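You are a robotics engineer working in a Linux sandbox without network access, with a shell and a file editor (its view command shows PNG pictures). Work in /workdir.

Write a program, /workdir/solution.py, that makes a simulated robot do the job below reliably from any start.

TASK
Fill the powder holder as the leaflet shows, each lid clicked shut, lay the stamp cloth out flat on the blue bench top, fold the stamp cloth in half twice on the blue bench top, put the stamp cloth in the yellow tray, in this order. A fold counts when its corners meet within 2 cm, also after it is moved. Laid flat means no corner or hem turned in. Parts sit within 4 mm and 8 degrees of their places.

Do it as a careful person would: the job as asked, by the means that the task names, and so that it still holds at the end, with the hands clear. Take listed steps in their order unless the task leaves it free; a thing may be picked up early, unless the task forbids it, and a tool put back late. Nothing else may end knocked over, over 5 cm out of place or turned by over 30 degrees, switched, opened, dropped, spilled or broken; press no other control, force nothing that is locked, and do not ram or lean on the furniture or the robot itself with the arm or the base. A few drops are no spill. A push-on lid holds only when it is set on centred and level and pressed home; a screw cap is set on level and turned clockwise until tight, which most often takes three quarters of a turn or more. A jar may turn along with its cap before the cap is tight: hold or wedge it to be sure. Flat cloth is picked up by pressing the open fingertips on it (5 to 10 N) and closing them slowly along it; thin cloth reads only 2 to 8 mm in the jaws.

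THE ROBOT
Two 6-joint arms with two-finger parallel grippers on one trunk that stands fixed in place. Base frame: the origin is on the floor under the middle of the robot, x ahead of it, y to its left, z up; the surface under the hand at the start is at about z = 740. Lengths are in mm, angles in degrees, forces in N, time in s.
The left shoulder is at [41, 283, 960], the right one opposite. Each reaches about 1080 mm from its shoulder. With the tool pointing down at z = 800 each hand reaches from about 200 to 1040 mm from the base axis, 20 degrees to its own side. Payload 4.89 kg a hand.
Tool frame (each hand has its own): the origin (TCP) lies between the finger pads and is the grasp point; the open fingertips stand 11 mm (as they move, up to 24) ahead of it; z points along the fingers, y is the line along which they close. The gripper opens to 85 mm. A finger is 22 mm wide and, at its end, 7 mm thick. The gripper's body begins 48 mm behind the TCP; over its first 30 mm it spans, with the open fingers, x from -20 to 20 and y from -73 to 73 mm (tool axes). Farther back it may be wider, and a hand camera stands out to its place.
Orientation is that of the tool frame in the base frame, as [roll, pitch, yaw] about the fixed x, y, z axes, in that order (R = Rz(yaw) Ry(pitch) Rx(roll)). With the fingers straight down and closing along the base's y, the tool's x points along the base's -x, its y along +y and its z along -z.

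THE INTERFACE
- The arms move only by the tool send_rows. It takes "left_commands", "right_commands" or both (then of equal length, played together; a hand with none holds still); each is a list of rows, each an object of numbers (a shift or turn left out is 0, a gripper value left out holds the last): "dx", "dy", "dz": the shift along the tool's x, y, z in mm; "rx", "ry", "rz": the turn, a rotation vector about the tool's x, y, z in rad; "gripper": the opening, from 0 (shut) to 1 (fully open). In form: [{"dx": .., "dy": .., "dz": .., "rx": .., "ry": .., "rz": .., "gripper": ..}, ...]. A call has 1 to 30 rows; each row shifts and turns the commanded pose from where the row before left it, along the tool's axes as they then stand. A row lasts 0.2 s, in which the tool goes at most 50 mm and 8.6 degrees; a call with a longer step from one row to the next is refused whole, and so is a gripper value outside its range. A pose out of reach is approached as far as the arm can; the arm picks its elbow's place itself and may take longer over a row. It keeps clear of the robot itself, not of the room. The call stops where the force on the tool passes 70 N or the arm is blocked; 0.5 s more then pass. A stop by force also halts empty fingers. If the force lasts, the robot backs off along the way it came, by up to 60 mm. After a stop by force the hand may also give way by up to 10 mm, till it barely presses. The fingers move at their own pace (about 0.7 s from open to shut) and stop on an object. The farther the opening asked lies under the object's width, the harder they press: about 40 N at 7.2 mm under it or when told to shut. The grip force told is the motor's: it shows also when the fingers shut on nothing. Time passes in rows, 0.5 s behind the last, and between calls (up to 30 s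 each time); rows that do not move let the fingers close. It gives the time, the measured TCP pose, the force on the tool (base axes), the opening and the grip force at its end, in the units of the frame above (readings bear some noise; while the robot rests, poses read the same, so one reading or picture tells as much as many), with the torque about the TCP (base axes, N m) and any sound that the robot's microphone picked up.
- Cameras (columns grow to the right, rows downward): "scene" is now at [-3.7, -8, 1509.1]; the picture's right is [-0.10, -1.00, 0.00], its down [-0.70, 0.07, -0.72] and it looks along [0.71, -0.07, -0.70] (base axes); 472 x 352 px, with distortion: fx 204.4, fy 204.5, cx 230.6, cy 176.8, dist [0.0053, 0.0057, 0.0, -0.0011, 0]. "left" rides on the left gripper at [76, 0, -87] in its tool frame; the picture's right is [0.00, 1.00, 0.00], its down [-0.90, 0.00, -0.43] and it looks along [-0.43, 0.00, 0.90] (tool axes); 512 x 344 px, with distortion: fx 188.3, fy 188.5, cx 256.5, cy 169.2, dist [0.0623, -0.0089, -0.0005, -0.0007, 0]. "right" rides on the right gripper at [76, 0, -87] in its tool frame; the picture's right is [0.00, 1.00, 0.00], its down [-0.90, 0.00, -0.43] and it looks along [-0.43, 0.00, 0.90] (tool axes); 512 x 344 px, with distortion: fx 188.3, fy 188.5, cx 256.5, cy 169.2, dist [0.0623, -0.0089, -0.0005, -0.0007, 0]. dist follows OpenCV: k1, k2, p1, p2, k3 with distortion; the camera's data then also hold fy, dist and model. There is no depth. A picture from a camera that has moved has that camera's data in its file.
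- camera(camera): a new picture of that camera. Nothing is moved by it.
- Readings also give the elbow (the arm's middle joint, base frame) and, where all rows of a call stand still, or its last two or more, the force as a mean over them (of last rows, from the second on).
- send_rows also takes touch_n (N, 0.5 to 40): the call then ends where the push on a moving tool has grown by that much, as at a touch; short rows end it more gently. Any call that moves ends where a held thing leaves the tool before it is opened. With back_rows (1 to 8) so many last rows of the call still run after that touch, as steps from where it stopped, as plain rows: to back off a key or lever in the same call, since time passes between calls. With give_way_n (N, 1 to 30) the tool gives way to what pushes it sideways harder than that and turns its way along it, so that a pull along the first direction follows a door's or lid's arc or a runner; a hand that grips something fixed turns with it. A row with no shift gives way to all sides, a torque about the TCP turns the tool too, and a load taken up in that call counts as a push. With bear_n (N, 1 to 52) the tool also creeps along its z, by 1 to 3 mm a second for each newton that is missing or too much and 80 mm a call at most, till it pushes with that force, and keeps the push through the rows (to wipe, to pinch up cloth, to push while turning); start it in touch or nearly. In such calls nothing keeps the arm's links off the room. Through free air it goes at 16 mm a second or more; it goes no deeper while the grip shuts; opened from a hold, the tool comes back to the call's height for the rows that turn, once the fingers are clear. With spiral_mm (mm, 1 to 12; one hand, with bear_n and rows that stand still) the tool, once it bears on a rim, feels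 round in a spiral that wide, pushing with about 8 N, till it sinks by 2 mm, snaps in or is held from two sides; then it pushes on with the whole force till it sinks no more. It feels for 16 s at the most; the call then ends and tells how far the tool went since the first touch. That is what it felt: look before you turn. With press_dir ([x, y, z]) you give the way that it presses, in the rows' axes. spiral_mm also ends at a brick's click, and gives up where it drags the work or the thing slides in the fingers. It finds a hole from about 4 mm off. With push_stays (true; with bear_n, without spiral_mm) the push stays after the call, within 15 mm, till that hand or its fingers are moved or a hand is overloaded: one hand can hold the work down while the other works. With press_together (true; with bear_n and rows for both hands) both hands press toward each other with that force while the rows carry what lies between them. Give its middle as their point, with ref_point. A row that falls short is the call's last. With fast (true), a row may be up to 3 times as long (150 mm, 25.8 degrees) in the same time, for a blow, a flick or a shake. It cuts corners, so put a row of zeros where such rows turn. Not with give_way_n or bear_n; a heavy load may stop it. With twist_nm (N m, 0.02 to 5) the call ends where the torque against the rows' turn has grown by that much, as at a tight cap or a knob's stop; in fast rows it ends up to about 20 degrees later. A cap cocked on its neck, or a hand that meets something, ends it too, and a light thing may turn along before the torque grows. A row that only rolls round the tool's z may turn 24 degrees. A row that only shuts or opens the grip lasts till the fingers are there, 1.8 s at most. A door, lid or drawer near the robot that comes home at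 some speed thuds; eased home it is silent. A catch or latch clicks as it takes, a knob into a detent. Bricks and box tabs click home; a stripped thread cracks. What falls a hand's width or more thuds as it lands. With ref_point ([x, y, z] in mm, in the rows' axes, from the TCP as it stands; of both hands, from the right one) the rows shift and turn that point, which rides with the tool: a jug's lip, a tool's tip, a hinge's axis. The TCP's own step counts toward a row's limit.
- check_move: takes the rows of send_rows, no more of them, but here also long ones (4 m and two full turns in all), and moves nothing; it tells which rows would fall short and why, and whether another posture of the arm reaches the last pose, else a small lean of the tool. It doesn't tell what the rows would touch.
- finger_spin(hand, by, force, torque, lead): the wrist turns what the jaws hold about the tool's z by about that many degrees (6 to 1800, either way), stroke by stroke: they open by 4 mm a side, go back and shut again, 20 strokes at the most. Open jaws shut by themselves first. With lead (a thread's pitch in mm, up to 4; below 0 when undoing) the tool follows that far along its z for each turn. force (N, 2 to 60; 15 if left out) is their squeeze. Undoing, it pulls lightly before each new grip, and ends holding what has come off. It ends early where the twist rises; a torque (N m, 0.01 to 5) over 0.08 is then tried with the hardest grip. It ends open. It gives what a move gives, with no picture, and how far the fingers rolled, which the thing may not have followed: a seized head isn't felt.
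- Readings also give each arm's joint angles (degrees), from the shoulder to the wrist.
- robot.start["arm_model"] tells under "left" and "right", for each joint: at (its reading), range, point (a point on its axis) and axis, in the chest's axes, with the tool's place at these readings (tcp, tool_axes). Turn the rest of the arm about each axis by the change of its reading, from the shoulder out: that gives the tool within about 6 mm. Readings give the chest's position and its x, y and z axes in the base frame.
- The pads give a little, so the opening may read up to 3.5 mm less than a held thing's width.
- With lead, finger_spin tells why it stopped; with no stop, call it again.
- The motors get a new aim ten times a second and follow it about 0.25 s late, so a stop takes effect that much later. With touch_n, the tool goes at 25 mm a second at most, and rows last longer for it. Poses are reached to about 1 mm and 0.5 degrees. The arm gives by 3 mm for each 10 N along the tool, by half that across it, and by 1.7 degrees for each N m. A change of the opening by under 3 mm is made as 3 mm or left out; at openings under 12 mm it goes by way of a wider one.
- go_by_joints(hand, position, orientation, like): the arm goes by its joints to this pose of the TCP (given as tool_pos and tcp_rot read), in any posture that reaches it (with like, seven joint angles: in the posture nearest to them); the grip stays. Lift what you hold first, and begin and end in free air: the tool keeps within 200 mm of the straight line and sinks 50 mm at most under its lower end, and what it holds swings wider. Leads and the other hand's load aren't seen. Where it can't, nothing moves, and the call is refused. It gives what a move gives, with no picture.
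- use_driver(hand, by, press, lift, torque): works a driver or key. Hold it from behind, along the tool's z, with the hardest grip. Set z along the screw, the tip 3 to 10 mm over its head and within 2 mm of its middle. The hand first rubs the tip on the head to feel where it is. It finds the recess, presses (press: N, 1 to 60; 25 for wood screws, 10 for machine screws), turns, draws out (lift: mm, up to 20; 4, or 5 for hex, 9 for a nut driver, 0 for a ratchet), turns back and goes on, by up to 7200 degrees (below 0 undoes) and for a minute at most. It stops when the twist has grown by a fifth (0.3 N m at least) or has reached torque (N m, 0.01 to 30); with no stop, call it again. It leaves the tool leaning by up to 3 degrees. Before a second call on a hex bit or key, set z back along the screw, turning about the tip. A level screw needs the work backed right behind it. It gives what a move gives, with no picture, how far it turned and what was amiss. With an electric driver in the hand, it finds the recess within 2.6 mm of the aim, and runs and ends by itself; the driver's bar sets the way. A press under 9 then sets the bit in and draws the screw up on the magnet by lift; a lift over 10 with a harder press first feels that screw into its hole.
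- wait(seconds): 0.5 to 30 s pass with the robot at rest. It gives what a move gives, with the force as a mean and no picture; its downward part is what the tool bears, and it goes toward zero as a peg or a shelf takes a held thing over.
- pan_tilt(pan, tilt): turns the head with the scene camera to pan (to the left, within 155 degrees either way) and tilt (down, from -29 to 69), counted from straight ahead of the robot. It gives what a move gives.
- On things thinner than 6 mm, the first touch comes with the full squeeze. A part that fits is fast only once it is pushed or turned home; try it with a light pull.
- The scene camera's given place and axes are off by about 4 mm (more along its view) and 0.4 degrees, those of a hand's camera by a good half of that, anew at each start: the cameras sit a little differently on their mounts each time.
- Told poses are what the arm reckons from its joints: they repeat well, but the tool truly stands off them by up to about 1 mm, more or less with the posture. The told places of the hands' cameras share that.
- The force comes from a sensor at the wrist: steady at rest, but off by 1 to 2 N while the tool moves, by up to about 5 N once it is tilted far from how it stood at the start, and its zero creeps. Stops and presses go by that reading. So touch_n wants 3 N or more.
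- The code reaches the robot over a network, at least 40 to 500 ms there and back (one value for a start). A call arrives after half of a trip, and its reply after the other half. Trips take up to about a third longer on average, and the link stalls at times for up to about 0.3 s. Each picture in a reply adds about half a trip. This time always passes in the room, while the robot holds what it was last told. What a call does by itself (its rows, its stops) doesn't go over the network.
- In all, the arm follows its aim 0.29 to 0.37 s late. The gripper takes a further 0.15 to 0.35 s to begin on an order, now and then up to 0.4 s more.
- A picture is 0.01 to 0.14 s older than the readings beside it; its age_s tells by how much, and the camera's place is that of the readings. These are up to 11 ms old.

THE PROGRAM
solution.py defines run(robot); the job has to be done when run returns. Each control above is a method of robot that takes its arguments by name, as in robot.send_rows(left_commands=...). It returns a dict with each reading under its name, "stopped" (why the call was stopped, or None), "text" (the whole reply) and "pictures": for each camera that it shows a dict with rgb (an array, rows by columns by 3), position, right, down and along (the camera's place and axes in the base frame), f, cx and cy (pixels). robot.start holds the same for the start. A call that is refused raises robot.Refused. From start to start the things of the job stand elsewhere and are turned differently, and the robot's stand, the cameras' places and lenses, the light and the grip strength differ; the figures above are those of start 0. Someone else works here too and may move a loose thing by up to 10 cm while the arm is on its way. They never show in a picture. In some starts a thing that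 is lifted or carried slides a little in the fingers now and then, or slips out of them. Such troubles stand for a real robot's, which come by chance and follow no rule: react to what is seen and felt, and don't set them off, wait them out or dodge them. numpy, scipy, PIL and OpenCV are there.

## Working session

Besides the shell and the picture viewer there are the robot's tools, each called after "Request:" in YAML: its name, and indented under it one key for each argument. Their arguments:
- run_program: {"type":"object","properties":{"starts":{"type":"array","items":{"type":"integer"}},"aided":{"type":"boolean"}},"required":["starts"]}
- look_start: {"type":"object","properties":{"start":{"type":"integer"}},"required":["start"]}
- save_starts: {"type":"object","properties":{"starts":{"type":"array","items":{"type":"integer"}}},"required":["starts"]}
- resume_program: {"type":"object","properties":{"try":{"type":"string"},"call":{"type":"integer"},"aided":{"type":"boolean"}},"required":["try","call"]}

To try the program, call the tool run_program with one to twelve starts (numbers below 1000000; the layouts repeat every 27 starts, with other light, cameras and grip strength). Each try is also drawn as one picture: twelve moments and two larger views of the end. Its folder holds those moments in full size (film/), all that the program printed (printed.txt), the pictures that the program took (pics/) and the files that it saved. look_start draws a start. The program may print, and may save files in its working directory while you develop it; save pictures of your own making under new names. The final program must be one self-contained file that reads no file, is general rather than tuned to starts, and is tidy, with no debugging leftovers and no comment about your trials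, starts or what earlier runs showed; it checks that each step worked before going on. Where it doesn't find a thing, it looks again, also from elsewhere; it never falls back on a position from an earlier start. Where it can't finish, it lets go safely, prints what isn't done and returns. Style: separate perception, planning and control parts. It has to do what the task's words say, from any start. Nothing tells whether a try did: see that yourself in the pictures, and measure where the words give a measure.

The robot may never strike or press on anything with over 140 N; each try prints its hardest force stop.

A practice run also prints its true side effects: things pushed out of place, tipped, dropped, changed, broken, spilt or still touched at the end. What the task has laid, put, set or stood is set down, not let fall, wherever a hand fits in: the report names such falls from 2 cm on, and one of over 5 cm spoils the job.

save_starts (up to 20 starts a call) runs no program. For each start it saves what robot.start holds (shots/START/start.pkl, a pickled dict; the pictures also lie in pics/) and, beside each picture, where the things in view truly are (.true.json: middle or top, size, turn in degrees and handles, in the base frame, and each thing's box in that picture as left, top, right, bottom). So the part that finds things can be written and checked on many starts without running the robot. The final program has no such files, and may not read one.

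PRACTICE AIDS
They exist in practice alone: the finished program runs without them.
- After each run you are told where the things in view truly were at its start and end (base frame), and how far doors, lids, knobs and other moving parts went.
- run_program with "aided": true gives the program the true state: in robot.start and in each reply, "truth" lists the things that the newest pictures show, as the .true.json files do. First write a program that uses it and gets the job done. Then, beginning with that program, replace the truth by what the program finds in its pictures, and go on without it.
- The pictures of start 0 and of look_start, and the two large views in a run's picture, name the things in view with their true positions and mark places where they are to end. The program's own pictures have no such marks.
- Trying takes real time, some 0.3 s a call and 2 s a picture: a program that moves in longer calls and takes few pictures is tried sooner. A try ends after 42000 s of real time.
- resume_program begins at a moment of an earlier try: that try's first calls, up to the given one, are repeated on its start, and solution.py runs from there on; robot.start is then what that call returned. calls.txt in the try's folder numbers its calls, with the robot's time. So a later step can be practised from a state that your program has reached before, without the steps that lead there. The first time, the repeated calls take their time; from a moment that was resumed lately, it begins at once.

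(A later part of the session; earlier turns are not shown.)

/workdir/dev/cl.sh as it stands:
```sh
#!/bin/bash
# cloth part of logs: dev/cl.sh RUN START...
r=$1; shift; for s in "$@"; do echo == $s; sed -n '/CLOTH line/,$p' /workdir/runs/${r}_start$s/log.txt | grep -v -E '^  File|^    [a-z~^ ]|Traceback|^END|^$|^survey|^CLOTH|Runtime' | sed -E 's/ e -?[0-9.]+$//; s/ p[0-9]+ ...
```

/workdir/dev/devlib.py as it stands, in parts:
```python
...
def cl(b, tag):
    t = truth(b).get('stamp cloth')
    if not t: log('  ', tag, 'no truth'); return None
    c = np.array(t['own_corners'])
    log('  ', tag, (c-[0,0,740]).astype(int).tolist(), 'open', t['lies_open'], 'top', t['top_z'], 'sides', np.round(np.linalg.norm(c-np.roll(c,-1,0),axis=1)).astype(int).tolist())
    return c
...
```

```bash
cd /workdir; cat > dev/fo.sh <<'E'
#!/bin/bash
# only the fold and stow part of logs
r=$1; shift; for s in "$@"; do W=${W:-150} dev/cl.sh $r $s | awk '/^==/{print;next} /^(FOLD|STOW)/{on=1; print; next} on&&/^  (pinch|trail)|^LAY|^BRING/{on=0; print "  REDO"; next} on&&!/shove/{print} !on&&/^L/{n++} END{print n, "other looks"}'; done
E
chmod +x dev/fo.sh; dev/fo.sh 019 617 618 619 620 621 622 624 625 626 627 628 629 | sed -E 's/ t[0-9]+ / /; s/^  take 65/ tk/' | grep -v -E '^(FOLD|STOW)'
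```

```text
== 617
L05 0.994 [297,247,293,245] g9 | [[276,-99,1],[275,136,7],[-16,152,4],[-19,-93,10]] o0.99 h17 d [235,291,245,295,385,372]
 tk [1.6,2.1] [0,4]
  end [269,131,12,0,1.6] [257,-79,10,0,1.6]
L06 0.505 [245,151,250,145] g3 | [[286,-98,1],[281,140,1],[283,147,15],[287,-97,2]] o0.51 h16 d [238,15,244,1,245,237]
L07 0.498 [248,146,243,148] g3 | [[224,84,1],[-9,79,-9],[-23,85,4],[223,85,2]] o0.51 h9 d [233,20,246,1,247,232]
 tk [2.3,2.3] [7,0]
  end [209,66,10,-11,2.9] [207,-33,10,-10,2.3]
L08 0.258 [148,123,152,127] g5 | [[230,81,1],[221,76,16],[242,82,8],[229,83,2]] o0.27 h21 d [18,23,14,2,13,17]
L09 0.259 [151,128,146,125] g5 | [[-18,63,-5],[-18,54,11],[-23,74,2],[-20,62,-5]] o0.27 h21 d [18,22,14,2,13,18]
 tk [3.9] [6]
  end [259,-414,17,21,3.9]
L10 0.200 [154,106,143,93] g13 | [[237,-387,5],[241,-390,19],[231,-372,9],[231,-387,6]] o0.22 h35 d [14,22,15,6,16,16]
  REDO
L19 0.989 [292,245,296,244] g5 | [[-15,-131,1],[-12,112,6],[281,114,1],[280,-130,4]] o1 h11 d [243,293,244,295,384,379]
 tk [1.6,1.6] [0,0]
  end [271,94,12,1,1.6] [268,-112,11,0,1.6]
L20 0.503 [244,146,249,149] g4 | [[281,-132,5],[287,110,7],[287,113,1],[282,-131,4]] o0.51 h13 d [242,6,244,1,245,241]
L21 0.496 [243,147,246,147] g3 | [[223,81,5],[-21,86,5],[-23,86,-2],[223,81,4]] o0.51 h12 d [244,7,246,1,246,244]
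 tk [2.9,2.9] [2,2]
  end [208,64,12,-20,2.3] [203,-35,11,-21,2.3]
L22 0.252 [149,122,150,121] g3 | [[225,81,3],[237,81,2],[236,82,12],[224,82,2]] o0.26 h21 d [12,10,15,1,14,13]
L23 0.255 [149,124,148,123] g3 | [[-21,59,2],[-20,70,1],[-22,68,10],[-21,57,-4]] o0.26 h21 d [11,9,17,6,12,13]
 tk [3.9] [5]
  end [256,-412,15,20,3.9]
16 other looks
== 618
L04 0.992 [295,244,294,245] g7 | [[231,163,2],[-13,158,0],[-15,-136,-3],[232,-131,1]] o1 h8 d [244,294,247,294,387,378]
 tk [1.6,1.6] [2,2]
  end [214,140,9,-10,1.6] [220,-118,10,-10,1.6]
L05 0.504 [296,120,300,124] g3 | [[231,163,2],[226,160,10],[231,-134,8],[233,-131,1]] o0.51 h10 d [9,294,7,294,297,291]
L06 0.497 [291,122,296,124] g6 | [[-24,82,-5],[-24,73,9],[269,74,8],[266,75,1]] o0.5 h11 d [16,293,7,290,293,290]
 tk [2.7,2.4] [4,2]
  end [249,53,10,-10,2.7] [244,-24,10,-10,2.4]
L07 0.261 [150,126,152,125] g5 | [[277,72,5],[278,67,3],[274,72,2],[270,74,1]] o0.26 h16 d [5,6,4,8,4,10]
L08 0.261 [150,125,152,126] g3 | [[-26,84,2],[-21,86,0],[-26,81,-2],[-26,78,-7]] o0.26 h16 d [5,7,5,10,5,11]
 tk [4.1] [7]
  end [223,-333,16,20,4.1]
L09 0.180 [126,112,122,107] g16 | [[189,-298,11],[191,-296,8],[184,-305,7],[184,-308,5]] o0.2 h39 d [4,11,3,12,9,14]
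  REDO
L18 0.996 [297,246,293,245] g7 | [[-5,132,1],[-17,-112,-9],[278,-126,1],[288,119,4]] o1 h6 d [244,295,245,293,382,382]
L19 0.996 [298,245,293,245] g7 | [[-7,131,1],[-17,-112,-9],[277,-126,1],[288,119,4]] o1 h6 d [243,294,245,295,383,382]
L20 0.996 [298,244,293,246] g7 | [[-8,131,1],[-17,-111,-9],[277,-126,1],[288,119,3]] o1 h6 d [242,294,245,296,383,382]
 tk [1.6,1.9] [5,3]
  end [282,100,9,0,1.6] [259,-110,11,0,1.9]
L21 0.509 [248,146,249,150] g8 | [[295,119,4],[272,-116,12],[285,-126,1],[292,119,1]] o0.52 h13 d [236,19,245,4,245,236]
L22 0.498 [243,150,243,149] g7 | [[-22,85,-6],[209,64,12],[220,76,1],[-19,82,-11]] o0.51 h12 d [232,19,239,6,242,229]
 tk [11.1,3.2] [1,0]
  end [202,57,11,-20,2.4] [192,-45,11,-20,3.2]
L23 0.309 [141,165,170,130] g21 | [[289,17,1],[217,63,16],[222,71,1],[279,19,9]] o0.33 h22 d [86,17,77,12,86,76]
  REDO
15 other looks
== 619
L05 0.996 [295,247,294,244] g9 | [[277,-93,3],[274,142,9],[-15,156,1],[-19,-89,-7]] o0.99 h12 d [235,289,245,296,383,373]
 tk [1.6,2.1] [2,-4]
  end [262,135,10,0,1.6] [262,-74,9,0,1.6]
L06 0.507 [247,148,249,147] g3 | [[284,-95,2],[275,143,5],[272,153,16],[287,-90,5]] o0.52 h16 d [238,15,243,6,248,233]
L07 0.497 [244,146,248,147] g4 | [[227,77,2],[-11,83,4],[-21,81,14],[222,80,5]] o0.51 h15 d [238,14,243,6,248,233]
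 tk [3.1,2.3] [4,-2]
  end [214,61,11,-21,2.3] [204,-40,10,-21,2.3]
L08 0.259 [151,126,150,124] g7 | [[228,78,1],[231,76,10],[242,73,1],[224,80,3]] o0.26 h20 d [9,14,19,4,14,10]
L09 0.261 [149,127,151,125] g6 | [[-20,58,-3],[-19,62,10],[-16,73,0],[-22,55,0]] o0.28 h20 d [13,15,18,4,15,12]
L10 0.261 [151,125,149,127] g5 | [[-26,58,-5],[-25,62,9],[-22,73,0],[-28,55,-1]] o0.26 h20 d [14,14,19,5,16,12]
 tk [4.4] [-1]
  end [160,-347,15,21,4.4]
L11 0.240 [146,123,142,120] g11 | [[129,-321,5],[136,-315,14],[137,-305,5],[127,-324,8]] o0.26 h26 d [12,13,21,4,17,14]
DONE
6 other looks
== 620
L08 0.997 [295,245,294,246] g10 | [[-16,153,3],[221,146,13],[227,-139,6],[-14,-136,-7]] o1 h13 d [237,285,241,289,379,367]
 tk [1.9,1.6] [2,5]
  end [218,135,8,-20,1.6] [215,-125,10,-20,1.6]
L09 0.504 [296,121,303,122] g7 | [[233,151,9],[238,147,9],[227,-139,6],[219,-140,11]] o0.51 h14 d [6,286,9,291,290,287]
L10 0.497 [295,121,300,122] g6 | [[-24,73,4],[-20,76,-2],[267,67,6],[268,58,11]] o0.51 h13 d [7,287,10,292,291,288]
 tk [2.4,2.4] [4,7]
  end [255,49,11,-11,3.2] [246,-27,9,-11,2.4]
L11 0.259 [150,126,148,127] g8 | [[275,59,8],[266,63,16],[271,68,4],[273,61,7]] o0.26 h25 d [12,13,7,3,10,11]
L12 0.261 [149,128,149,128] g7 | [[-16,86,7],[-21,77,15],[-25,82,3],[-19,85,7]] o0.27 h25 d [13,13,7,3,10,11]
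 tk [4.3] [8]
  end [104,-317,17,21,5.1]
L13 0.193 [121,114,142,109] g17 | [[81,-279,12],[78,-290,21],[73,-285,12],[76,-283,15]] o0.19 h49 d [14,11,4,7,10,9]
  REDO
21 other looks
== 621
L08 0.983 [293,244,294,240] g8 | [[272,-112,14],[280,124,9],[-14,131,-2],[-16,-112,1]] o1 h15 d [236,294,243,288,375,378]
 tk [1.7,1.7] [0,2]
  end [269,111,12,0,1.7] [266,-93,14,1,1.7]
L09 0.502 [245,144,246,150] g3 | [[277,-112,10],[281,125,4],[282,129,12],[283,-113,14]] o0.51 h16 d [237,9,242,7,241,238]
L10 0.505 [246,148,245,150] g5 | [[223,76,9],[-16,81,-1],[-23,82,6],[222,82,13]] o0.51 h14 d [239,9,245,7,246,238]
 tk [3.6,10.8] [1,3]
  end [213,66,12,-10,2.9] [210,-37,15,-10,3.1]
L11 0.272 [154,128,149,135] g13 | [[228,72,1],[238,78,5],[247,80,1],[230,74,3]] o0.29 h20 d [12,10,18,3,20,9]
  REDO
16 other looks
== 622
L04 1.002 [296,243,295,247] g5 | [[232,171,2],[-12,157,16],[-5,-134,1],[241,-123,3]] o1 h16 d [244,291,246,294,386,377]
L05 1.003 [296,245,294,248] g5 | [[228,173,2],[-16,155,14],[-6,-134,1],[241,-122,3]] o1 h14 d [244,289,247,295,386,378]
L06 0.996 [296,243,292,249] g4 | [[224,172,2],[-20,153,12],[-10,-134,0],[236,-123,3]] o1 h12 d [244,287,246,295,385,376]
 tk [1.6,1.6] [-1,4]
  end [210,154,11,-10,1.6] [231,-105,8,-10,1.6]
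L07 0.503 [296,121,303,122] g4 | [[226,171,1],[227,171,3],[241,-123,14],[240,-123,2]] o0.51 h16 d [2,294,12,294,294,294]
L08 0.506 [299,126,291,123] g5 | [[-17,74,-5],[-19,73,-4],[272,74,14],[273,72,2]] o0.51 h15 d [2,291,12,290,289,292]
 tk [3.2,2.9] [1,3]
  end [258,59,12,0,2.3] [259,-18,12,0,2.3]
L09 0.259 [152,126,148,123] g4 | [[287,74,6],[289,73,5],[279,75,4],[278,72,1]] o0.26 h21 d [2,10,4,10,8,11]
L10 0.260 [153,123,151,125] g5 | [[-22,80,4],[-21,82,3],[-22,72,2],[-19,71,0]] o0.27 h20 d [2,10,3,10,8,11]
 tk [4.4] [8]
  end [166,-405,19,21,4]
L11 0.123 [123,76,130,68] g7 | [[162,-363,29],[164,-359,27],[155,-368,27],[156,-368,22]] o0.14 h38 d [4,12,5,10,8,13]
  REDO
15 other looks
== 624
L04 0.992 [295,245,294,244] g5 | [[230,147,4],[-14,145,7],[-21,-148,4],[226,-148,1]] o1 h12 d [244,293,247,295,387,378]
 tk [1.5,1.5] [-1,2]
  end [216,128,11,-20,1.5] [214,-133,10,-20,1.5]
L05 0.506 [294,125,301,121] g5 | [[231,147,4],[229,146,10],[229,-150,4],[226,-148,1]] o0.52 h15 d [6,296,4,295,297,294]
L06 0.497 [286,121,301,124] g5 | [[-19,78,-7],[-23,73,-2],[272,69,4],[270,67,1]] o0.52 h15 d [8,295,4,289,291,293]
 tk [2.7,11] [2,2]
  end [257,49,10,-10,2.3] [249,-28,13,-10,2.7]
L07 0.259 [151,125,150,126] g6 | [[285,67,6],[287,62,1],[273,70,3],[271,68,1]] o0.27 h18 d [7,16,3,14,12,17]
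L08 0.260 [151,126,151,123] g5 | [[-22,81,3],[-17,83,-2],[-25,69,-3],[-22,67,-4]] o0.26 h18 d [7,16,3,15,13,16]
 tk [4.6] [8]
  end [155,-407,16,21,4.6]
L09 0.149 [126,98,133,74] g10 | [[139,-365,10],[143,-364,5],[130,-379,7],[131,-380,5]] o0.17 h49 d [6,19,2,17,16,20]
  REDO
L15 0.980 [291,245,293,242] g8 | [[-16,154,1],[-15,-90,-9],[275,-93,3],[276,143,10]] o0.98 h11 d [244,290,236,292,381,373]
 tk [1.5,1.9] [0,3]
  end [265,129,13,1,1.5] [262,-80,13,1,1.5]
L16 0.508 [249,151,248,147] g10 | [[282,147,11],[268,-91,10],[282,-93,3],[278,144,6]] o0.51 h11 d [238,15,237,7,240,235]
L17 0.499 [245,151,246,144] g10 | [[-25,83,2],[213,68,10],[217,81,3],[-22,81,-1]] o0.51 h10 d [238,15,239,4,242,235]
 tk [2.3,2.7] [4,6]
  end [208,61,11,-11,2.7] [205,-38,11,-10,2.3]
L18 0.259 [148,128,150,124] g5 | [[237,77,13],[222,67,10],[226,80,2],[232,75,17]] o0.26 h17 d [18,15,16,6,15,14]
L19 0.258 [150,126,146,128] g4 | [[-25,68,12],[-15,54,8],[-26,57,-5],[-24,62,14]] o0.26 h16 d [17,17,19,6,20,13]
 tk [4.2] [7]
  end [142,-421,16,20,4.6]
L20 0.256 [160,125,148,120] g12 | [[120,-377,16],[126,-393,14],[110,-389,8],[121,-383,20]] o0.27 h27 d [17,17,17,7,17,12]
  REDO
13 other looks
== 625
L04 0.996 [294,246,294,245] g8 | [[231,135,4],[-13,126,8],[-16,-162,2],[230,-160,2]] o1 h8 d [244,288,246,295,386,375]
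 tk [1.9,1.9] [4,4]
  end [215,118,9,-10,1.5] [217,-141,8,-10,1.5]
L05 0.500 [297,120,300,123] g5 | [[236,135,4],[225,135,3],[228,-159,4],[230,-160,2]] o0.51 h15 d [11,294,3,295,294,295]
L06 0.492 [294,120,296,121] g5 | [[-21,64,-3],[-20,52,-3],[271,49,4],[272,51,2]] o0.52 h14 d [12,291,3,293,292,292]
 tk [2.7,2.7] [5,4]
  end [253,30,12,-1,2.7] [244,-43,10,0,2.7]
L07 0.254 [146,127,146,125] g6 | [[278,48,7],[281,37,10],[279,47,4],[279,49,2]] o0.26 h24 d [11,11,2,5,3,14]
L08 0.253 [147,125,146,126] g7 | [[-27,56,5],[-16,59,8],[-26,56,0],[-27,57,-2]] o0.26 h23 d [11,13,2,7,5,15]
 tk [4.6] [6]
  end [219,-496,19,21,5.7]
L09 0.167 [137,98,126,89] g21 | [[198,-454,11],[204,-453,11],[189,-460,6],[186,-461,5]] o0.18 h43 d [6,17,3,15,11,20]
  REDO
L21 0.983 [290,242,295,245] g11 | [[-17,-137,0],[-11,105,-10],[277,112,2],[280,-130,1]] o0.99 h9 d [242,288,242,297,385,374]
 tk [1.9,1.5] [2,1]
  end [266,92,10,10,1.9] [260,-113,10,10,1.5]
L22 0.501 [247,146,249,147] g7 | [[272,-130,6],[264,105,10],[283,114,1],[276,-129,1]] o0.51 h10 d [235,22,243,6,244,234]
L23 0.491 [245,143,248,146] g7 | [[221,58,5],[-14,50,8],[-19,68,-9],[220,62,1]] o0.52 h11 d [235,25,239,5,240,234]
 tk [3,2.7] [5,6]
  end [203,40,12,-10,2.7] [192,-57,9,-11,2.3]
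18 other looks
== 626
L08 0.999 [296,247,294,245] g9 | [[-9,158,1],[221,145,13],[231,-141,4],[-15,-135,-7]] o1 h13 d [230,286,246,293,383,366]
 tk [1.6,1.6] [7,-1]
  end [222,137,7,-20,1.6] [216,-124,11,-20,1.6]
L09 0.511 [298,122,302,125] g4 | [[236,151,19],[233,142,10],[231,-141,5],[226,-141,10]] o0.52 h19 d [13,283,7,292,292,283]
L10 0.499 [292,123,299,122] g8 | [[-23,70,10],[-10,67,5],[272,73,4],[271,67,10]] o0.51 h10 d [14,282,8,294,295,281]
 tk [2.7,2.7] [8,2]
  end [259,51,10,-10,2.7] [253,-25,10,-10,2.4]
L11 0.263 [150,125,152,129] g11 | [[290,62,4],[274,54,7],[279,72,1],[279,68,5]] o0.27 h19 d [18,19,5,12,15,15]
L12 0.262 [152,127,152,125] g10 | [[-15,83,3],[-7,68,6],[-25,73,-3],[-21,72,3]] o0.27 h17 d [17,20,7,12,15,14]
 tk [4.3] [5]
  end [203,-421,18,20,4.3]
L13 0.174 [139,97,124,104] g17 | [[181,-384,5],[194,-393,12],[175,-401,5],[174,-394,13]] o0.18 h50 d [17,21,10,14,18,20]
  REDO
15 other looks
== 627
L15 0.960 [288,243,287,242] g7 | [[-11,134,-9],[-11,-108,-6],[278,-101,1],[273,133,12]] o0.98 h16 d [242,289,234,284,372,372]
 tk [1.9,1.6] [0,4]
  end [259,123,10,10,1.6] [265,-84,10,10,1.6]
L16 0.502 [250,146,246,148] g6 | [[267,141,14],[276,-103,16],[284,-99,1],[277,135,1]] o0.51 h16 d [244,17,234,17,240,238]
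L17 0.490 [249,145,244,145] g8 | [[-20,79,11],[225,73,14],[222,80,1],[-13,88,1]] o0.51 h14 d [245,15,235,15,242,238]
 tk [2.6,2.6] [3,6]
  end [209,60,12,-10,2.9] [200,-38,10,-11,2.6]
L18 0.258 [150,131,151,119] g9 | [[236,71,6],[233,75,6],[229,80,1],[226,77,11]] o0.27 h23 d [5,8,10,12,12,8]
  REDO
20 other looks
== 628
L05 1.006 [296,245,296,249] g8 | [[279,-94,3],[268,143,10],[-14,153,-8],[-19,-92,5]] o1 h10 d [237,282,245,298,383,370]
 tk [1.5,1.5] [0,1]
  end [265,133,11,0,1.5] [264,-77,9,0,1.5]
L06 0.507 [246,147,251,148] g3 | [[281,-93,1],[270,144,9],[270,150,16],[279,-93,3]] o0.52 h16 d [237,9,243,2,243,237]
L07 0.495 [242,147,247,147] g6 | [[218,89,1],[-22,79,1],[-28,83,4],[217,86,3]] o0.53 h7 d [240,7,245,3,246,239]
 tk [2.4,10.5] [2,1]
  end [197,68,7,-21,2.4] [196,-33,9,-20,9.6]
L08 0.258 [151,124,151,123] g8 | [[224,89,1],[229,79,5],[236,80,1],[224,87,3]] o0.27 h20 d [11,8,14,2,15,9]
L09 0.259 [148,126,151,126] g7 | [[-27,60,-3],[-17,66,2],[-18,73,-2],[-24,61,-1]] o0.27 h20 d [12,8,13,3,15,9]
 tk [4.5] [7]
  end [109,-401,19,20,4.5]
L10 0.252 [147,120,161,123] g15 | [[65,-379,5],[82,-368,9],[75,-363,5],[71,-377,7]] o0.27 h30 d [20,9,14,6,18,14]
  REDO
L20 0.986 [288,246,296,244] g10 | [[278,120,1],[279,-123,8],[-17,-129,-3],[-14,111,1]] o0.98 h10 d [243,296,240,292,386,375]
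 tk [1.5,2.1] [0,5]
  end [262,100,9,0,1.5] [266,-107,10,0,1.5]
L21 0.544 [246,160,249,157] g3 | [[303,120,1],[305,-121,8],[279,-124,11],[272,119,13]] o0.55 h13 d [241,26,243,33,245,242]
  REDO
17 other looks
== 629
L07 0.993 [295,246,294,246] g13 | [[279,117,2],[279,-125,1],[-16,-131,-5],[-13,106,-5]] o1 h9 d [242,295,237,292,385,372]
 tk [1.7,2] [-1,-2]
  end [260,99,12,0,1.7] [267,-113,10,0,2]
L08 0.505 [247,145,250,148] g3 | [[279,117,2],[284,-125,1],[279,-131,16],[270,108,16]] o0.51 h16 d [242,16,239,18,248,233]
L09 0.499 [248,146,245,147] g4 | [[-23,89,-3],[219,88,1],[224,84,16],[-15,79,16]] o0.51 h16 d [242,16,239,22,247,234]
 tk [2.9,2.9] [2,-2]
  end [207,70,12,-11,3.2] [208,-30,12,-10,2.3]
L10 0.261 [150,124,153,125] g4 | [[232,88,7],[228,87,1],[234,85,2],[232,82,4]] o0.27 h19 d [7,6,4,6,6,7]
L11 0.258 [152,124,150,124] g4 | [[-22,70,5],[-18,67,-9],[-19,73,1],[-16,70,3]] o0.27 h19 d [14,11,4,6,5,12]
 tk [4.3] [4]
  end [246,-382,15,20,4.3]
L12 0.233 [142,114,154,118] g7 | [[235,-340,28],[232,-362,5],[234,-336,21],[235,-339,23]] o0.25 h35 d [31,30,3,5,8,29]
DONE
9 other looks
```

```bash
cd /workdir; wc -l src/*.py; cat src/g_cloth.py
```

```text
  166 src/a_geometry.py
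   88 src/b_view.py
  208 src/c1_parts_sight.py
  115 src/c2_cloth_sight.py
   63 src/c3_world.py
   64 src/d1_space.py
  210 src/d2_parts_plan.py
  175 src/d3_cloth_plan.py
  121 src/e_body.py
  229 src/f_holder.py
  314 src/g_cloth.py
   70 src/h_main.py
 1823 total


# ======================================================================================
# Control: the cloth. It is slid about under pressing fingertips, and taken by its faces
# where it stands out over the bench's front edge; only an untidy cloth is pinched.
# ======================================================================================

SHEET_OVERHANG = 20.0  # a single layer would droop if it stood out farther
PACK_OVERHANG = 27.0
EDGE_GAP = 4.0
LAYER = 1.15
OVERSHOOT = 2.5  # corners curl back a little when a hem is let go
LAST_PITCHES = (-20, -10, 0, 10, 20, 30)
FACE_YAW = {hand: -90.0 * SIDE[hand] for hand in HANDS}


class ClothWork:
    """Lays the cloth flat, folds it twice and puts it in the tray."""

    def __init__(self, body, world):
        self.body, self.world = body, world
        self.line = plan_line(world, self.blocks())
        self.near = world.heap.centre
        self.folds = None  # None until the cloth has lain flat
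        self.open_sides = []  # the bearing of each fold's open side
        self.doubts = np.zeros(4)  # how unlikely it is that the FAR, LEFT, NEAR or RIGHT side is a whole hem
        self.attempts = self.hem_lays = 0
        self.chance = np.random.default_rng(0)

    def blocks(self):
        world = self.world
        return [block for block in world.blocks() if block not in (world.heap, world.tray)] + walls_of(world.tray)

    def view_from_above(self, place):
        hand = 'left' if place[1] > -70 else 'right'
        pose = np.array([max(place[0] - 10, self.world.front + 85), place[1], 1040, 0, 0, 0])
        self.body.go_alone(hand, drawn_in(hand, pose), self.blocks(), OPEN)
        return self.body.look(hand)

    def look(self):
        """Looks down on the cloth, following it until it shows whole."""
        world = self.world
        for _ in range(4):
            view = self.view_from_above(self.near)
            cloth = Cloth.seen_in(view, self.near, BENCH_Z + (7 if world.tray.gap(self.near) < 0 else 2))
            if cloth is None:
                survey(self.body, world, ['cloth'])
                self.near = world.heap.centre if world.heap else self.near
                continue
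            edge = find_front(view, world.front - EDGE_ROUNDING)
            world.front = world.front if edge is None else edge + EDGE_ROUNDING
            moved, self.near = np.linalg.norm(cloth.centre - self.near), cloth.centre
            if cloth.whole or moved < 25:
                return cloth
        raise Trouble('the cloth is not to be seen')

    def layers(self, hand):
        return round(self.body.width(hand) / LAYER)

    def touch_down(self, poses, opening):
        """Brings the fingertips to just over the bench, from where they bear down."""
        goals = {hand: self.body.parked(hand) for hand in HANDS} | {h: shifted(pose, dz=75) for h, pose in poses.items()}
        self.body.travel(goals, self.blocks(), opening, 835)
        self.body.go({h: [shifted(pose, dz=z) for z in (45, 22, 11, 6)] for h, pose in poses.items()}, step=32)

    def rise(self, hands):
        self.body.go({hand: [drawn_in(hand, shifted(self.body.pose(hand), dz=z)) for z in (12, 24, 40, 80)] for hand in hands})

    def shove(self, cloth, point, goal, turn=0.0):
        """Slides and turns the whole cloth under one hand so that `point` comes to `goal`."""
        inside = np.array([self.world.front + 48, -np.inf])
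        end = np.maximum(goal + turned(np.maximum(cloth.centre, inside) - point, turn), inside)
        opening = 70 if cloth.spread > 0.4 else 50
        plan = plan_shove(point + turned(end - goal, -turn), end, turn, opening, self.blocks())
        if plan is None:
            raise Trouble('the cloth is out of reach')
        hand, poses = plan
        self.touch_down({hand: poses[0]}, opening)
        self.body.grip([hand], before=3, bear_n=5)
        self.body.go({hand: self.body.pose(hand) + poses[1] - poses[0]}, step=10, swing=7, bear_n=5)
        self.rise([hand])
        self.near = goal + turned(cloth.centre - point, turn)
        self.open_sides = [way + turn for way in self.open_sides]

    def tow(self, cloth, ends):
        """Draws a single layer by the ends of a hem until that stands out over the edge; tells whether it could."""
        body = self.body
        goal = np.array([self.world.front - SHEET_OVERHANG, np.clip(ends[:, 1].mean(), self.line - 50, self.line + 50)])
        plan = plan_tow(ends, goal, self.blocks())
        if plan is None:
            return False
        self.touch_down(plan[0], 0)
        body.grip(HANDS, before=3, bear_n=4)
        starts = {hand: body.pose(hand) for hand in HANDS}
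        goals = {hand: shifted(pose, dz=starts[hand][2] - pose[2]) for hand, pose in plan[1].items()}
        body.go(swing(starts, goals, 4), step=8, swing=5, bear_n=4)
        self.rise(HANDS)
        self.near = goal + [np.linalg.norm(cloth.centre - ends.mean(0)), 0]
        return True

    def offer(self, cloth, side):
        """Slides that side squarely over the front edge; gives its ends and those of the opposite side, left first."""
        edge = self.world.front - (PACK_OVERHANG if self.folds else SHEET_OVERHANG)
        near, depths = cloth.side(side), cloth.sides[[side - 1, (side + 1) % 4]]
        for tolerance in (6, 7.5, 9):
            if self.folds or not self.tow(cloth, near):
                self.shove(cloth, near.mean(0), np.array([edge, self.line]), wrap(-90 - bearing(near[1] - near[0])))
            cloth = self.look()
            near, far = cloth.hanging_side(depths, self.folds > 0)
            if np.abs(near[:, 0] - edge).max() < tolerance:
                return near, far
        raise Trouble('the cloth does not slide to the edge')

    def take(self, places, splay=0.0):
        """Grips the overhanging cloth by its faces at these y; gives the fingertips' points and their pitch."""
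        body = self.body
        tips = {hand: np.array([self.world.front - EDGE_GAP, y, BENCH_Z + 2]) for hand, y in places.items()}

        def way_in(hand, pitch):
            steps = ((70, 130, 20), (60, 60, pitch - 15), (48, 8, pitch), (24, 0, pitch), (6, 0, pitch), (0, 0, pitch))
            return np.array([tip_pose(tips[hand] + [-x, 0, z], p, FACE_YAW[hand], splay) for x, z, p in steps])

        pitch = first_reachable(tips, (65, 58, 50), way_in)
        body.travel({hand: way_in(hand, pitch)[0] if hand in tips else body.parked(hand) for hand in HANDS}, self.blocks(), 50)
        body.go({hand: way_in(hand, pitch)[1:] for hand in tips}, step=40, swing=12)
        body.grip(tips, 0)
        if not all(0 < self.layers(hand) < 14 for hand in tips):
            body.grip(tips, 40)
            body.go({hand: [shifted(body.pose(hand), dx=-45, dz=z) for z in (0, 125)] for hand in tips})
            raise Trouble('the fingers missed the cloth')
        return tips, pitch

    def let_go(self, hands):
        """Opens a little and draws the fingers off the hem, which then falls flat."""
        self.body.grip(hands, 14 + max(map(self.body.width, hands)))
        poses = {hand: self.body.pose(hand) for hand in hands}
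        way = unit(sum(-axes_of(pose)[:, 2] for pose in poses.values()))
        self.body.go({hand: [drawn_in(hand, shifted(pose, *way * back)) for back in (12, 24, 36, 90)]
                      for hand, pose in poses.items()})

    def trail(self, yaws, span, length):
        """Lifts the cloth till it hangs by that length, and lays it down by drawing it in over the front edge."""
        body, front, far, hands = self.body, self.world.front, length + 8, list(yaws)

        def poses(hand, steps, pitch):
            y = self.line + SIDE[hand] * span / 2
            return np.array([tip_pose([front + x, y, BENCH_Z + z], pitch, yaws[hand]) for x, z in steps])

        def move(*steps, **options):
            pitch = first_reachable(hands, (0, 10, 20, 30, 40), lambda hand, pitch: poses(hand, steps, pitch))
            arrived = body.go({hand: poses(hand, steps, pitch) for hand in hands}, **options)
            return arrived and all(self.layers(hand) for hand in hands)

        top, over_edge = max(length, 250) + 50, False
        if len(hands) == 1:
            body.go({hand: drawn_in(hand, shifted(body.pose(hand), dz=200)) for hand in hands}, step=30)
            move((45, 410), step=30)
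        else:
            body.go(swing({h: body.pose(h) for h in HANDS}, {h: poses(h, [(45, 150)], 0)[0] for h in HANDS}), step=30)
            if move((45, top), step=35):
                span = min(span + 100, CLOTH_SIZE[0])
                move((45, top), step=4, touch_n=4)
                span = body.pose('left')[1] - body.pose('right')[1] - 6
                over_edge = move((-35, top - 15), (-35, 80), step=35)
        for _ in range(2):
            if move(*([(40, 45)] if over_edge else [(45, top), (110, top / 2)]), step=35):
                break
        for _ in range(2):
            if move((far - 22, 25), (far, 8), step=24):
                break
        self.near = np.array([front + 25 + length / 2, self.line])

    def lay_by_pinch(self, pinches, opening):
        """Pinches the cloth and lays it out from there; tells whether any of the pinches was within reach."""
        body = self.body
        pinches = [pinch._replace(cost=pinch.cost + self.chance.uniform(0, 6 * self.attempts - 6)) for pinch in pinches]
        plan = plan_lift(pinches, opening, self.world.front, self.blocks())
        if plan is None:
            return False
        pinch, poses = plan
        self.touch_down(poses, opening)
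        closing = [{'dx': 0.1 * (-1) ** k, 'gripper': width / OPEN}
                   for k, width in enumerate(np.arange(opening - 5, 13, -5))]
        body.send(dict.fromkeys(poses, [{'dz': 0.0}] * 4 + closing + [{'gripper': 0.0}, {'dz': 0.0}]), bear_n=7)
        holding = all(self.layers(hand) for hand in poses)
        if holding:
            turn, span = lift_of(pinch)
            body.go({hand: [shifted(body.pose(hand), dz=z) for z in (15, 35, 60)] for hand in poses})
            self.trail({hand: pose[3] + turn for hand, pose in poses.items()}, span, pinch.length)
            self.doubts, self.hem_lays = np.array([25.0, 0, -12, 0]), 0
        body.grip(poses, opening, before=3, bear_n=5)
        if holding:
            body.go({hand: wiped(hand, body.pose(hand), opening) for hand in poses}, step=6, bear_n=5)
        self.rise(poses)
        return True

    def lay_by_hem(self, cloth, ends):
        """Takes a hem that faces the robot by its faces, and lays the cloth out from it; tells whether it could."""
        length = length_from(ends)
        if not self.tow(cloth, ends):
            return False
        self.hem_lays += 1
        self.doubts = np.array([25.0, 0, 22 * self.hem_lays - 12, 0])
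        ends = self.look().overhang(self.world.front)
        if ends is None or ends[0, 1] - ends[1, 1] < 170:
            return True
        tips, pitch = self.take({hand: end[1] - 17 * SIDE[hand] for hand, end in zip(HANDS, ends)})
        self.doubts[[LEFT, RIGHT]] = [10 * min(self.body.width(hand), 3) - 20 for hand in HANDS]
        self.body.go({hand: [tip_pose(tips[hand] + [x, 0, z], share * pitch, FACE_YAW[hand])
                             for x, z, share in ((0, 25, 0.9), (20, 100, 0.4))] for hand in HANDS}, step=30)
        self.trail(FACE_YAW, tips['left'][1] - tips['right'][1], length - SHEET_OVERHANG - 1)
        self.let_go(HANDS)
        return True

    def spread_out(self, cloth):
        """Does the most promising thing toward a flat cloth."""
        if self.open_sides:
            self.doubts = np.where(np.arange(4) == quarter(self.open_sides[0]), -25.0, 25.0)
        way = heading(self.open_sides or [self.chance.uniform(0, 360)]).sum(0)
        self.attempts += 1
        opening = self.chance.choice([36, 44, 52]) if self.attempts > 3 else 44
        hem = best_hem(cloth, self.doubts + self.chance.uniform(0, 2 * self.attempts, 4) - self.attempts)
        if cloth.overhang(self.world.front) is not None:
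            return self.shove(cloth, cloth.centre, cloth.centre + [45, 0])
        if cloth.spread < 0.28 or self.attempts % 9 == 0 or self.world.tray.gap(cloth.centre) < 0:
            point, done = cloth.centre, self.lay_by_pinch(corner_pinches(cloth, way, opening), opening)
        elif hem is None:
            point, done = cloth.centre, self.lay_by_pinch(heap_pinches(cloth, self.doubts, opening), opening)
        else:
            facing, first, last = hem
            ends = cloth.outline[[first, last]]
            point, done = ends.mean(0), (facing == NEAR and not self.open_sides and self.lay_by_hem(cloth, ends)
                                         or self.lay_by_pinch(hem_pinches(cloth, first, last, opening), opening))
        if done:
            self.open_sides = []
        else:
            self.bring_near(cloth, point)

    def bring_near(self, cloth, point):
        """Slides a point of the cloth to where both hands reach it, or turns the cloth if it is there already."""
        shift = np.array([self.world.front + 25 - cloth.outline[:, 0].min(), np.clip(self.line - point[1], -170, 170)])
        self.shove(cloth, cloth.centre, cloth.centre + shift, 0 if np.linalg.norm(shift) > 30 else 50)

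    def fold(self, cloth, side):
        """Carries that side of the cloth over to the opposite one."""
        near, far = self.offer(cloth, side)
        splay = np.clip((190 - (near[0, 1] - near[1, 1])) / 5, 0, 14)
        insets = {hand: 28 if self.folds and SIDE[hand] * heading(self.open_sides[0])[1] < 0 else 18 for hand in HANDS}
        tips, pitch = self.take({hand: end[1] - insets[hand] * SIDE[hand] for hand, end in zip(HANDS, near)}, splay)
        carries = {hand: at_height(end + (tips[hand][:2] - start) * [-1, 1] + [OVERSHOOT, 0], BENCH_Z + 10) - tips[hand]
                   for hand, start, end in zip(HANDS, near, far)}

        def path(hand, last_pitch):
            points = tips[hand] + FOLD_WAY[:, :1] * carries[hand] + FOLD_WAY[:, 1:] * carries[hand][0] * UP
            pitches = np.interp(FOLD_WAY[:, 0], [0, 0.45, 0.9], [pitch, max(last_pitch, 0), last_pitch])
            return np.array([tip_pose(p, a, FACE_YAW[hand], splay) for p, a in zip(points, pitches)])

        last_pitch = first_reachable(HANDS, LAST_PITCHES, path)
        self.open_sides.append(0.0)
        self.body.go({hand: path(hand, last_pitch) for hand in HANDS}, step=18)
        self.let_go(HANDS)
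        self.near = (3 * far + near).mean(0) / 4

    def sight_tray(self):
        tray = find_tray([self.view_from_above(self.world.tray.centre)], self.world.grid)
        if tray is None or tray.half.min() < 92:
            raise Trouble('the tray is not where it was')
        self.world.tray = tray

    def stow(self, cloth):
        """Takes the folded cloth by its hems, near its corners, and lays it in the tray."""
        body, hand = self.body, 'right'
        self.sight_tray()
        near, far = self.offer(cloth, cloth.side_facing(heading(self.open_sides[0])))
        tips, pitch = self.take({hand: near[0, 1] - 42 if heading(self.open_sides[1])[1] > 0 else near[1, 1] + 42})
        tip, tray = tips[hand], self.world.tray
        length = far[:, 0].mean() - tip[0]
        body.go({hand: [tip_pose(tip + length * np.array([x, 0, z]), pitch * (1 - x), FACE_YAW[hand])
                        for x, z in ((0.05, 0.2), (0.35, 0.55), (0.8, 1.0), (1, 1.5))]}, step=18)
        turn = (tray.turn + 45) % 90 - 45
        end = at_height(tray.centre - turned((near + far).mean(0) / 2 - tip[:2] - [6, 0], turn), BENCH_Z + 14)

        def path(hand, first_pitch):
            reach = length - 2 - 0.4 * first_pitch
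            steps = ((reach, length + 60, first_pitch), (reach, length, first_pitch), (0, 0, 20))
            return np.array([tip_pose(end + at_height(heading(turn) * x, z), angle, FACE_YAW[hand], turn=turn)
                             for x, z, angle in steps])

        poses = path(hand, first_reachable([hand], (0, 10, 20, 30), path))
        if body.go({hand: poses[0]}, step=22):
            body.go({hand: traced(poses, 4)[1:]}, step=12)
        self.let_go([hand])
        self.near, self.open_sides = tray.centre, [way + turn for way in self.open_sides]

    def advance(self):
        """Looks how far the cloth has come and takes the next step; tells whether it lies folded in the tray."""
        cloth = self.look()
        if cloth.is_flat() and (self.folds == 0 or cloth.outline[:, 0].min() > self.world.front - 6):
            self.folds, self.open_sides, self.attempts, self.hem_lays = 0, [], 0, 0
            self.fold(cloth, cloth.side_facing([-1, 0]))
        elif self.folds in (0, 1) and self.open_sides and cloth.is_folded(1):
            self.folds, self.open_sides = 1, self.open_sides[:1]
            self.fold(cloth, cloth.side_facing([-1, 0.5], (1, 3)))
        elif len(self.open_sides) == 2 and self.folds and cloth.is_folded(2):
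            self.folds = 2
            if self.world.tray.gap(cloth.outline).max() < 0:
                return True
            self.stow(cloth)
        elif cloth.is_flat():
            self.shove(cloth, cloth.centre, cloth.centre + [self.world.front + 8 - cloth.outline[:, 0].min(), 0])
        else:
            self.folds = None
            self.spread_out(cloth)
        return False
```

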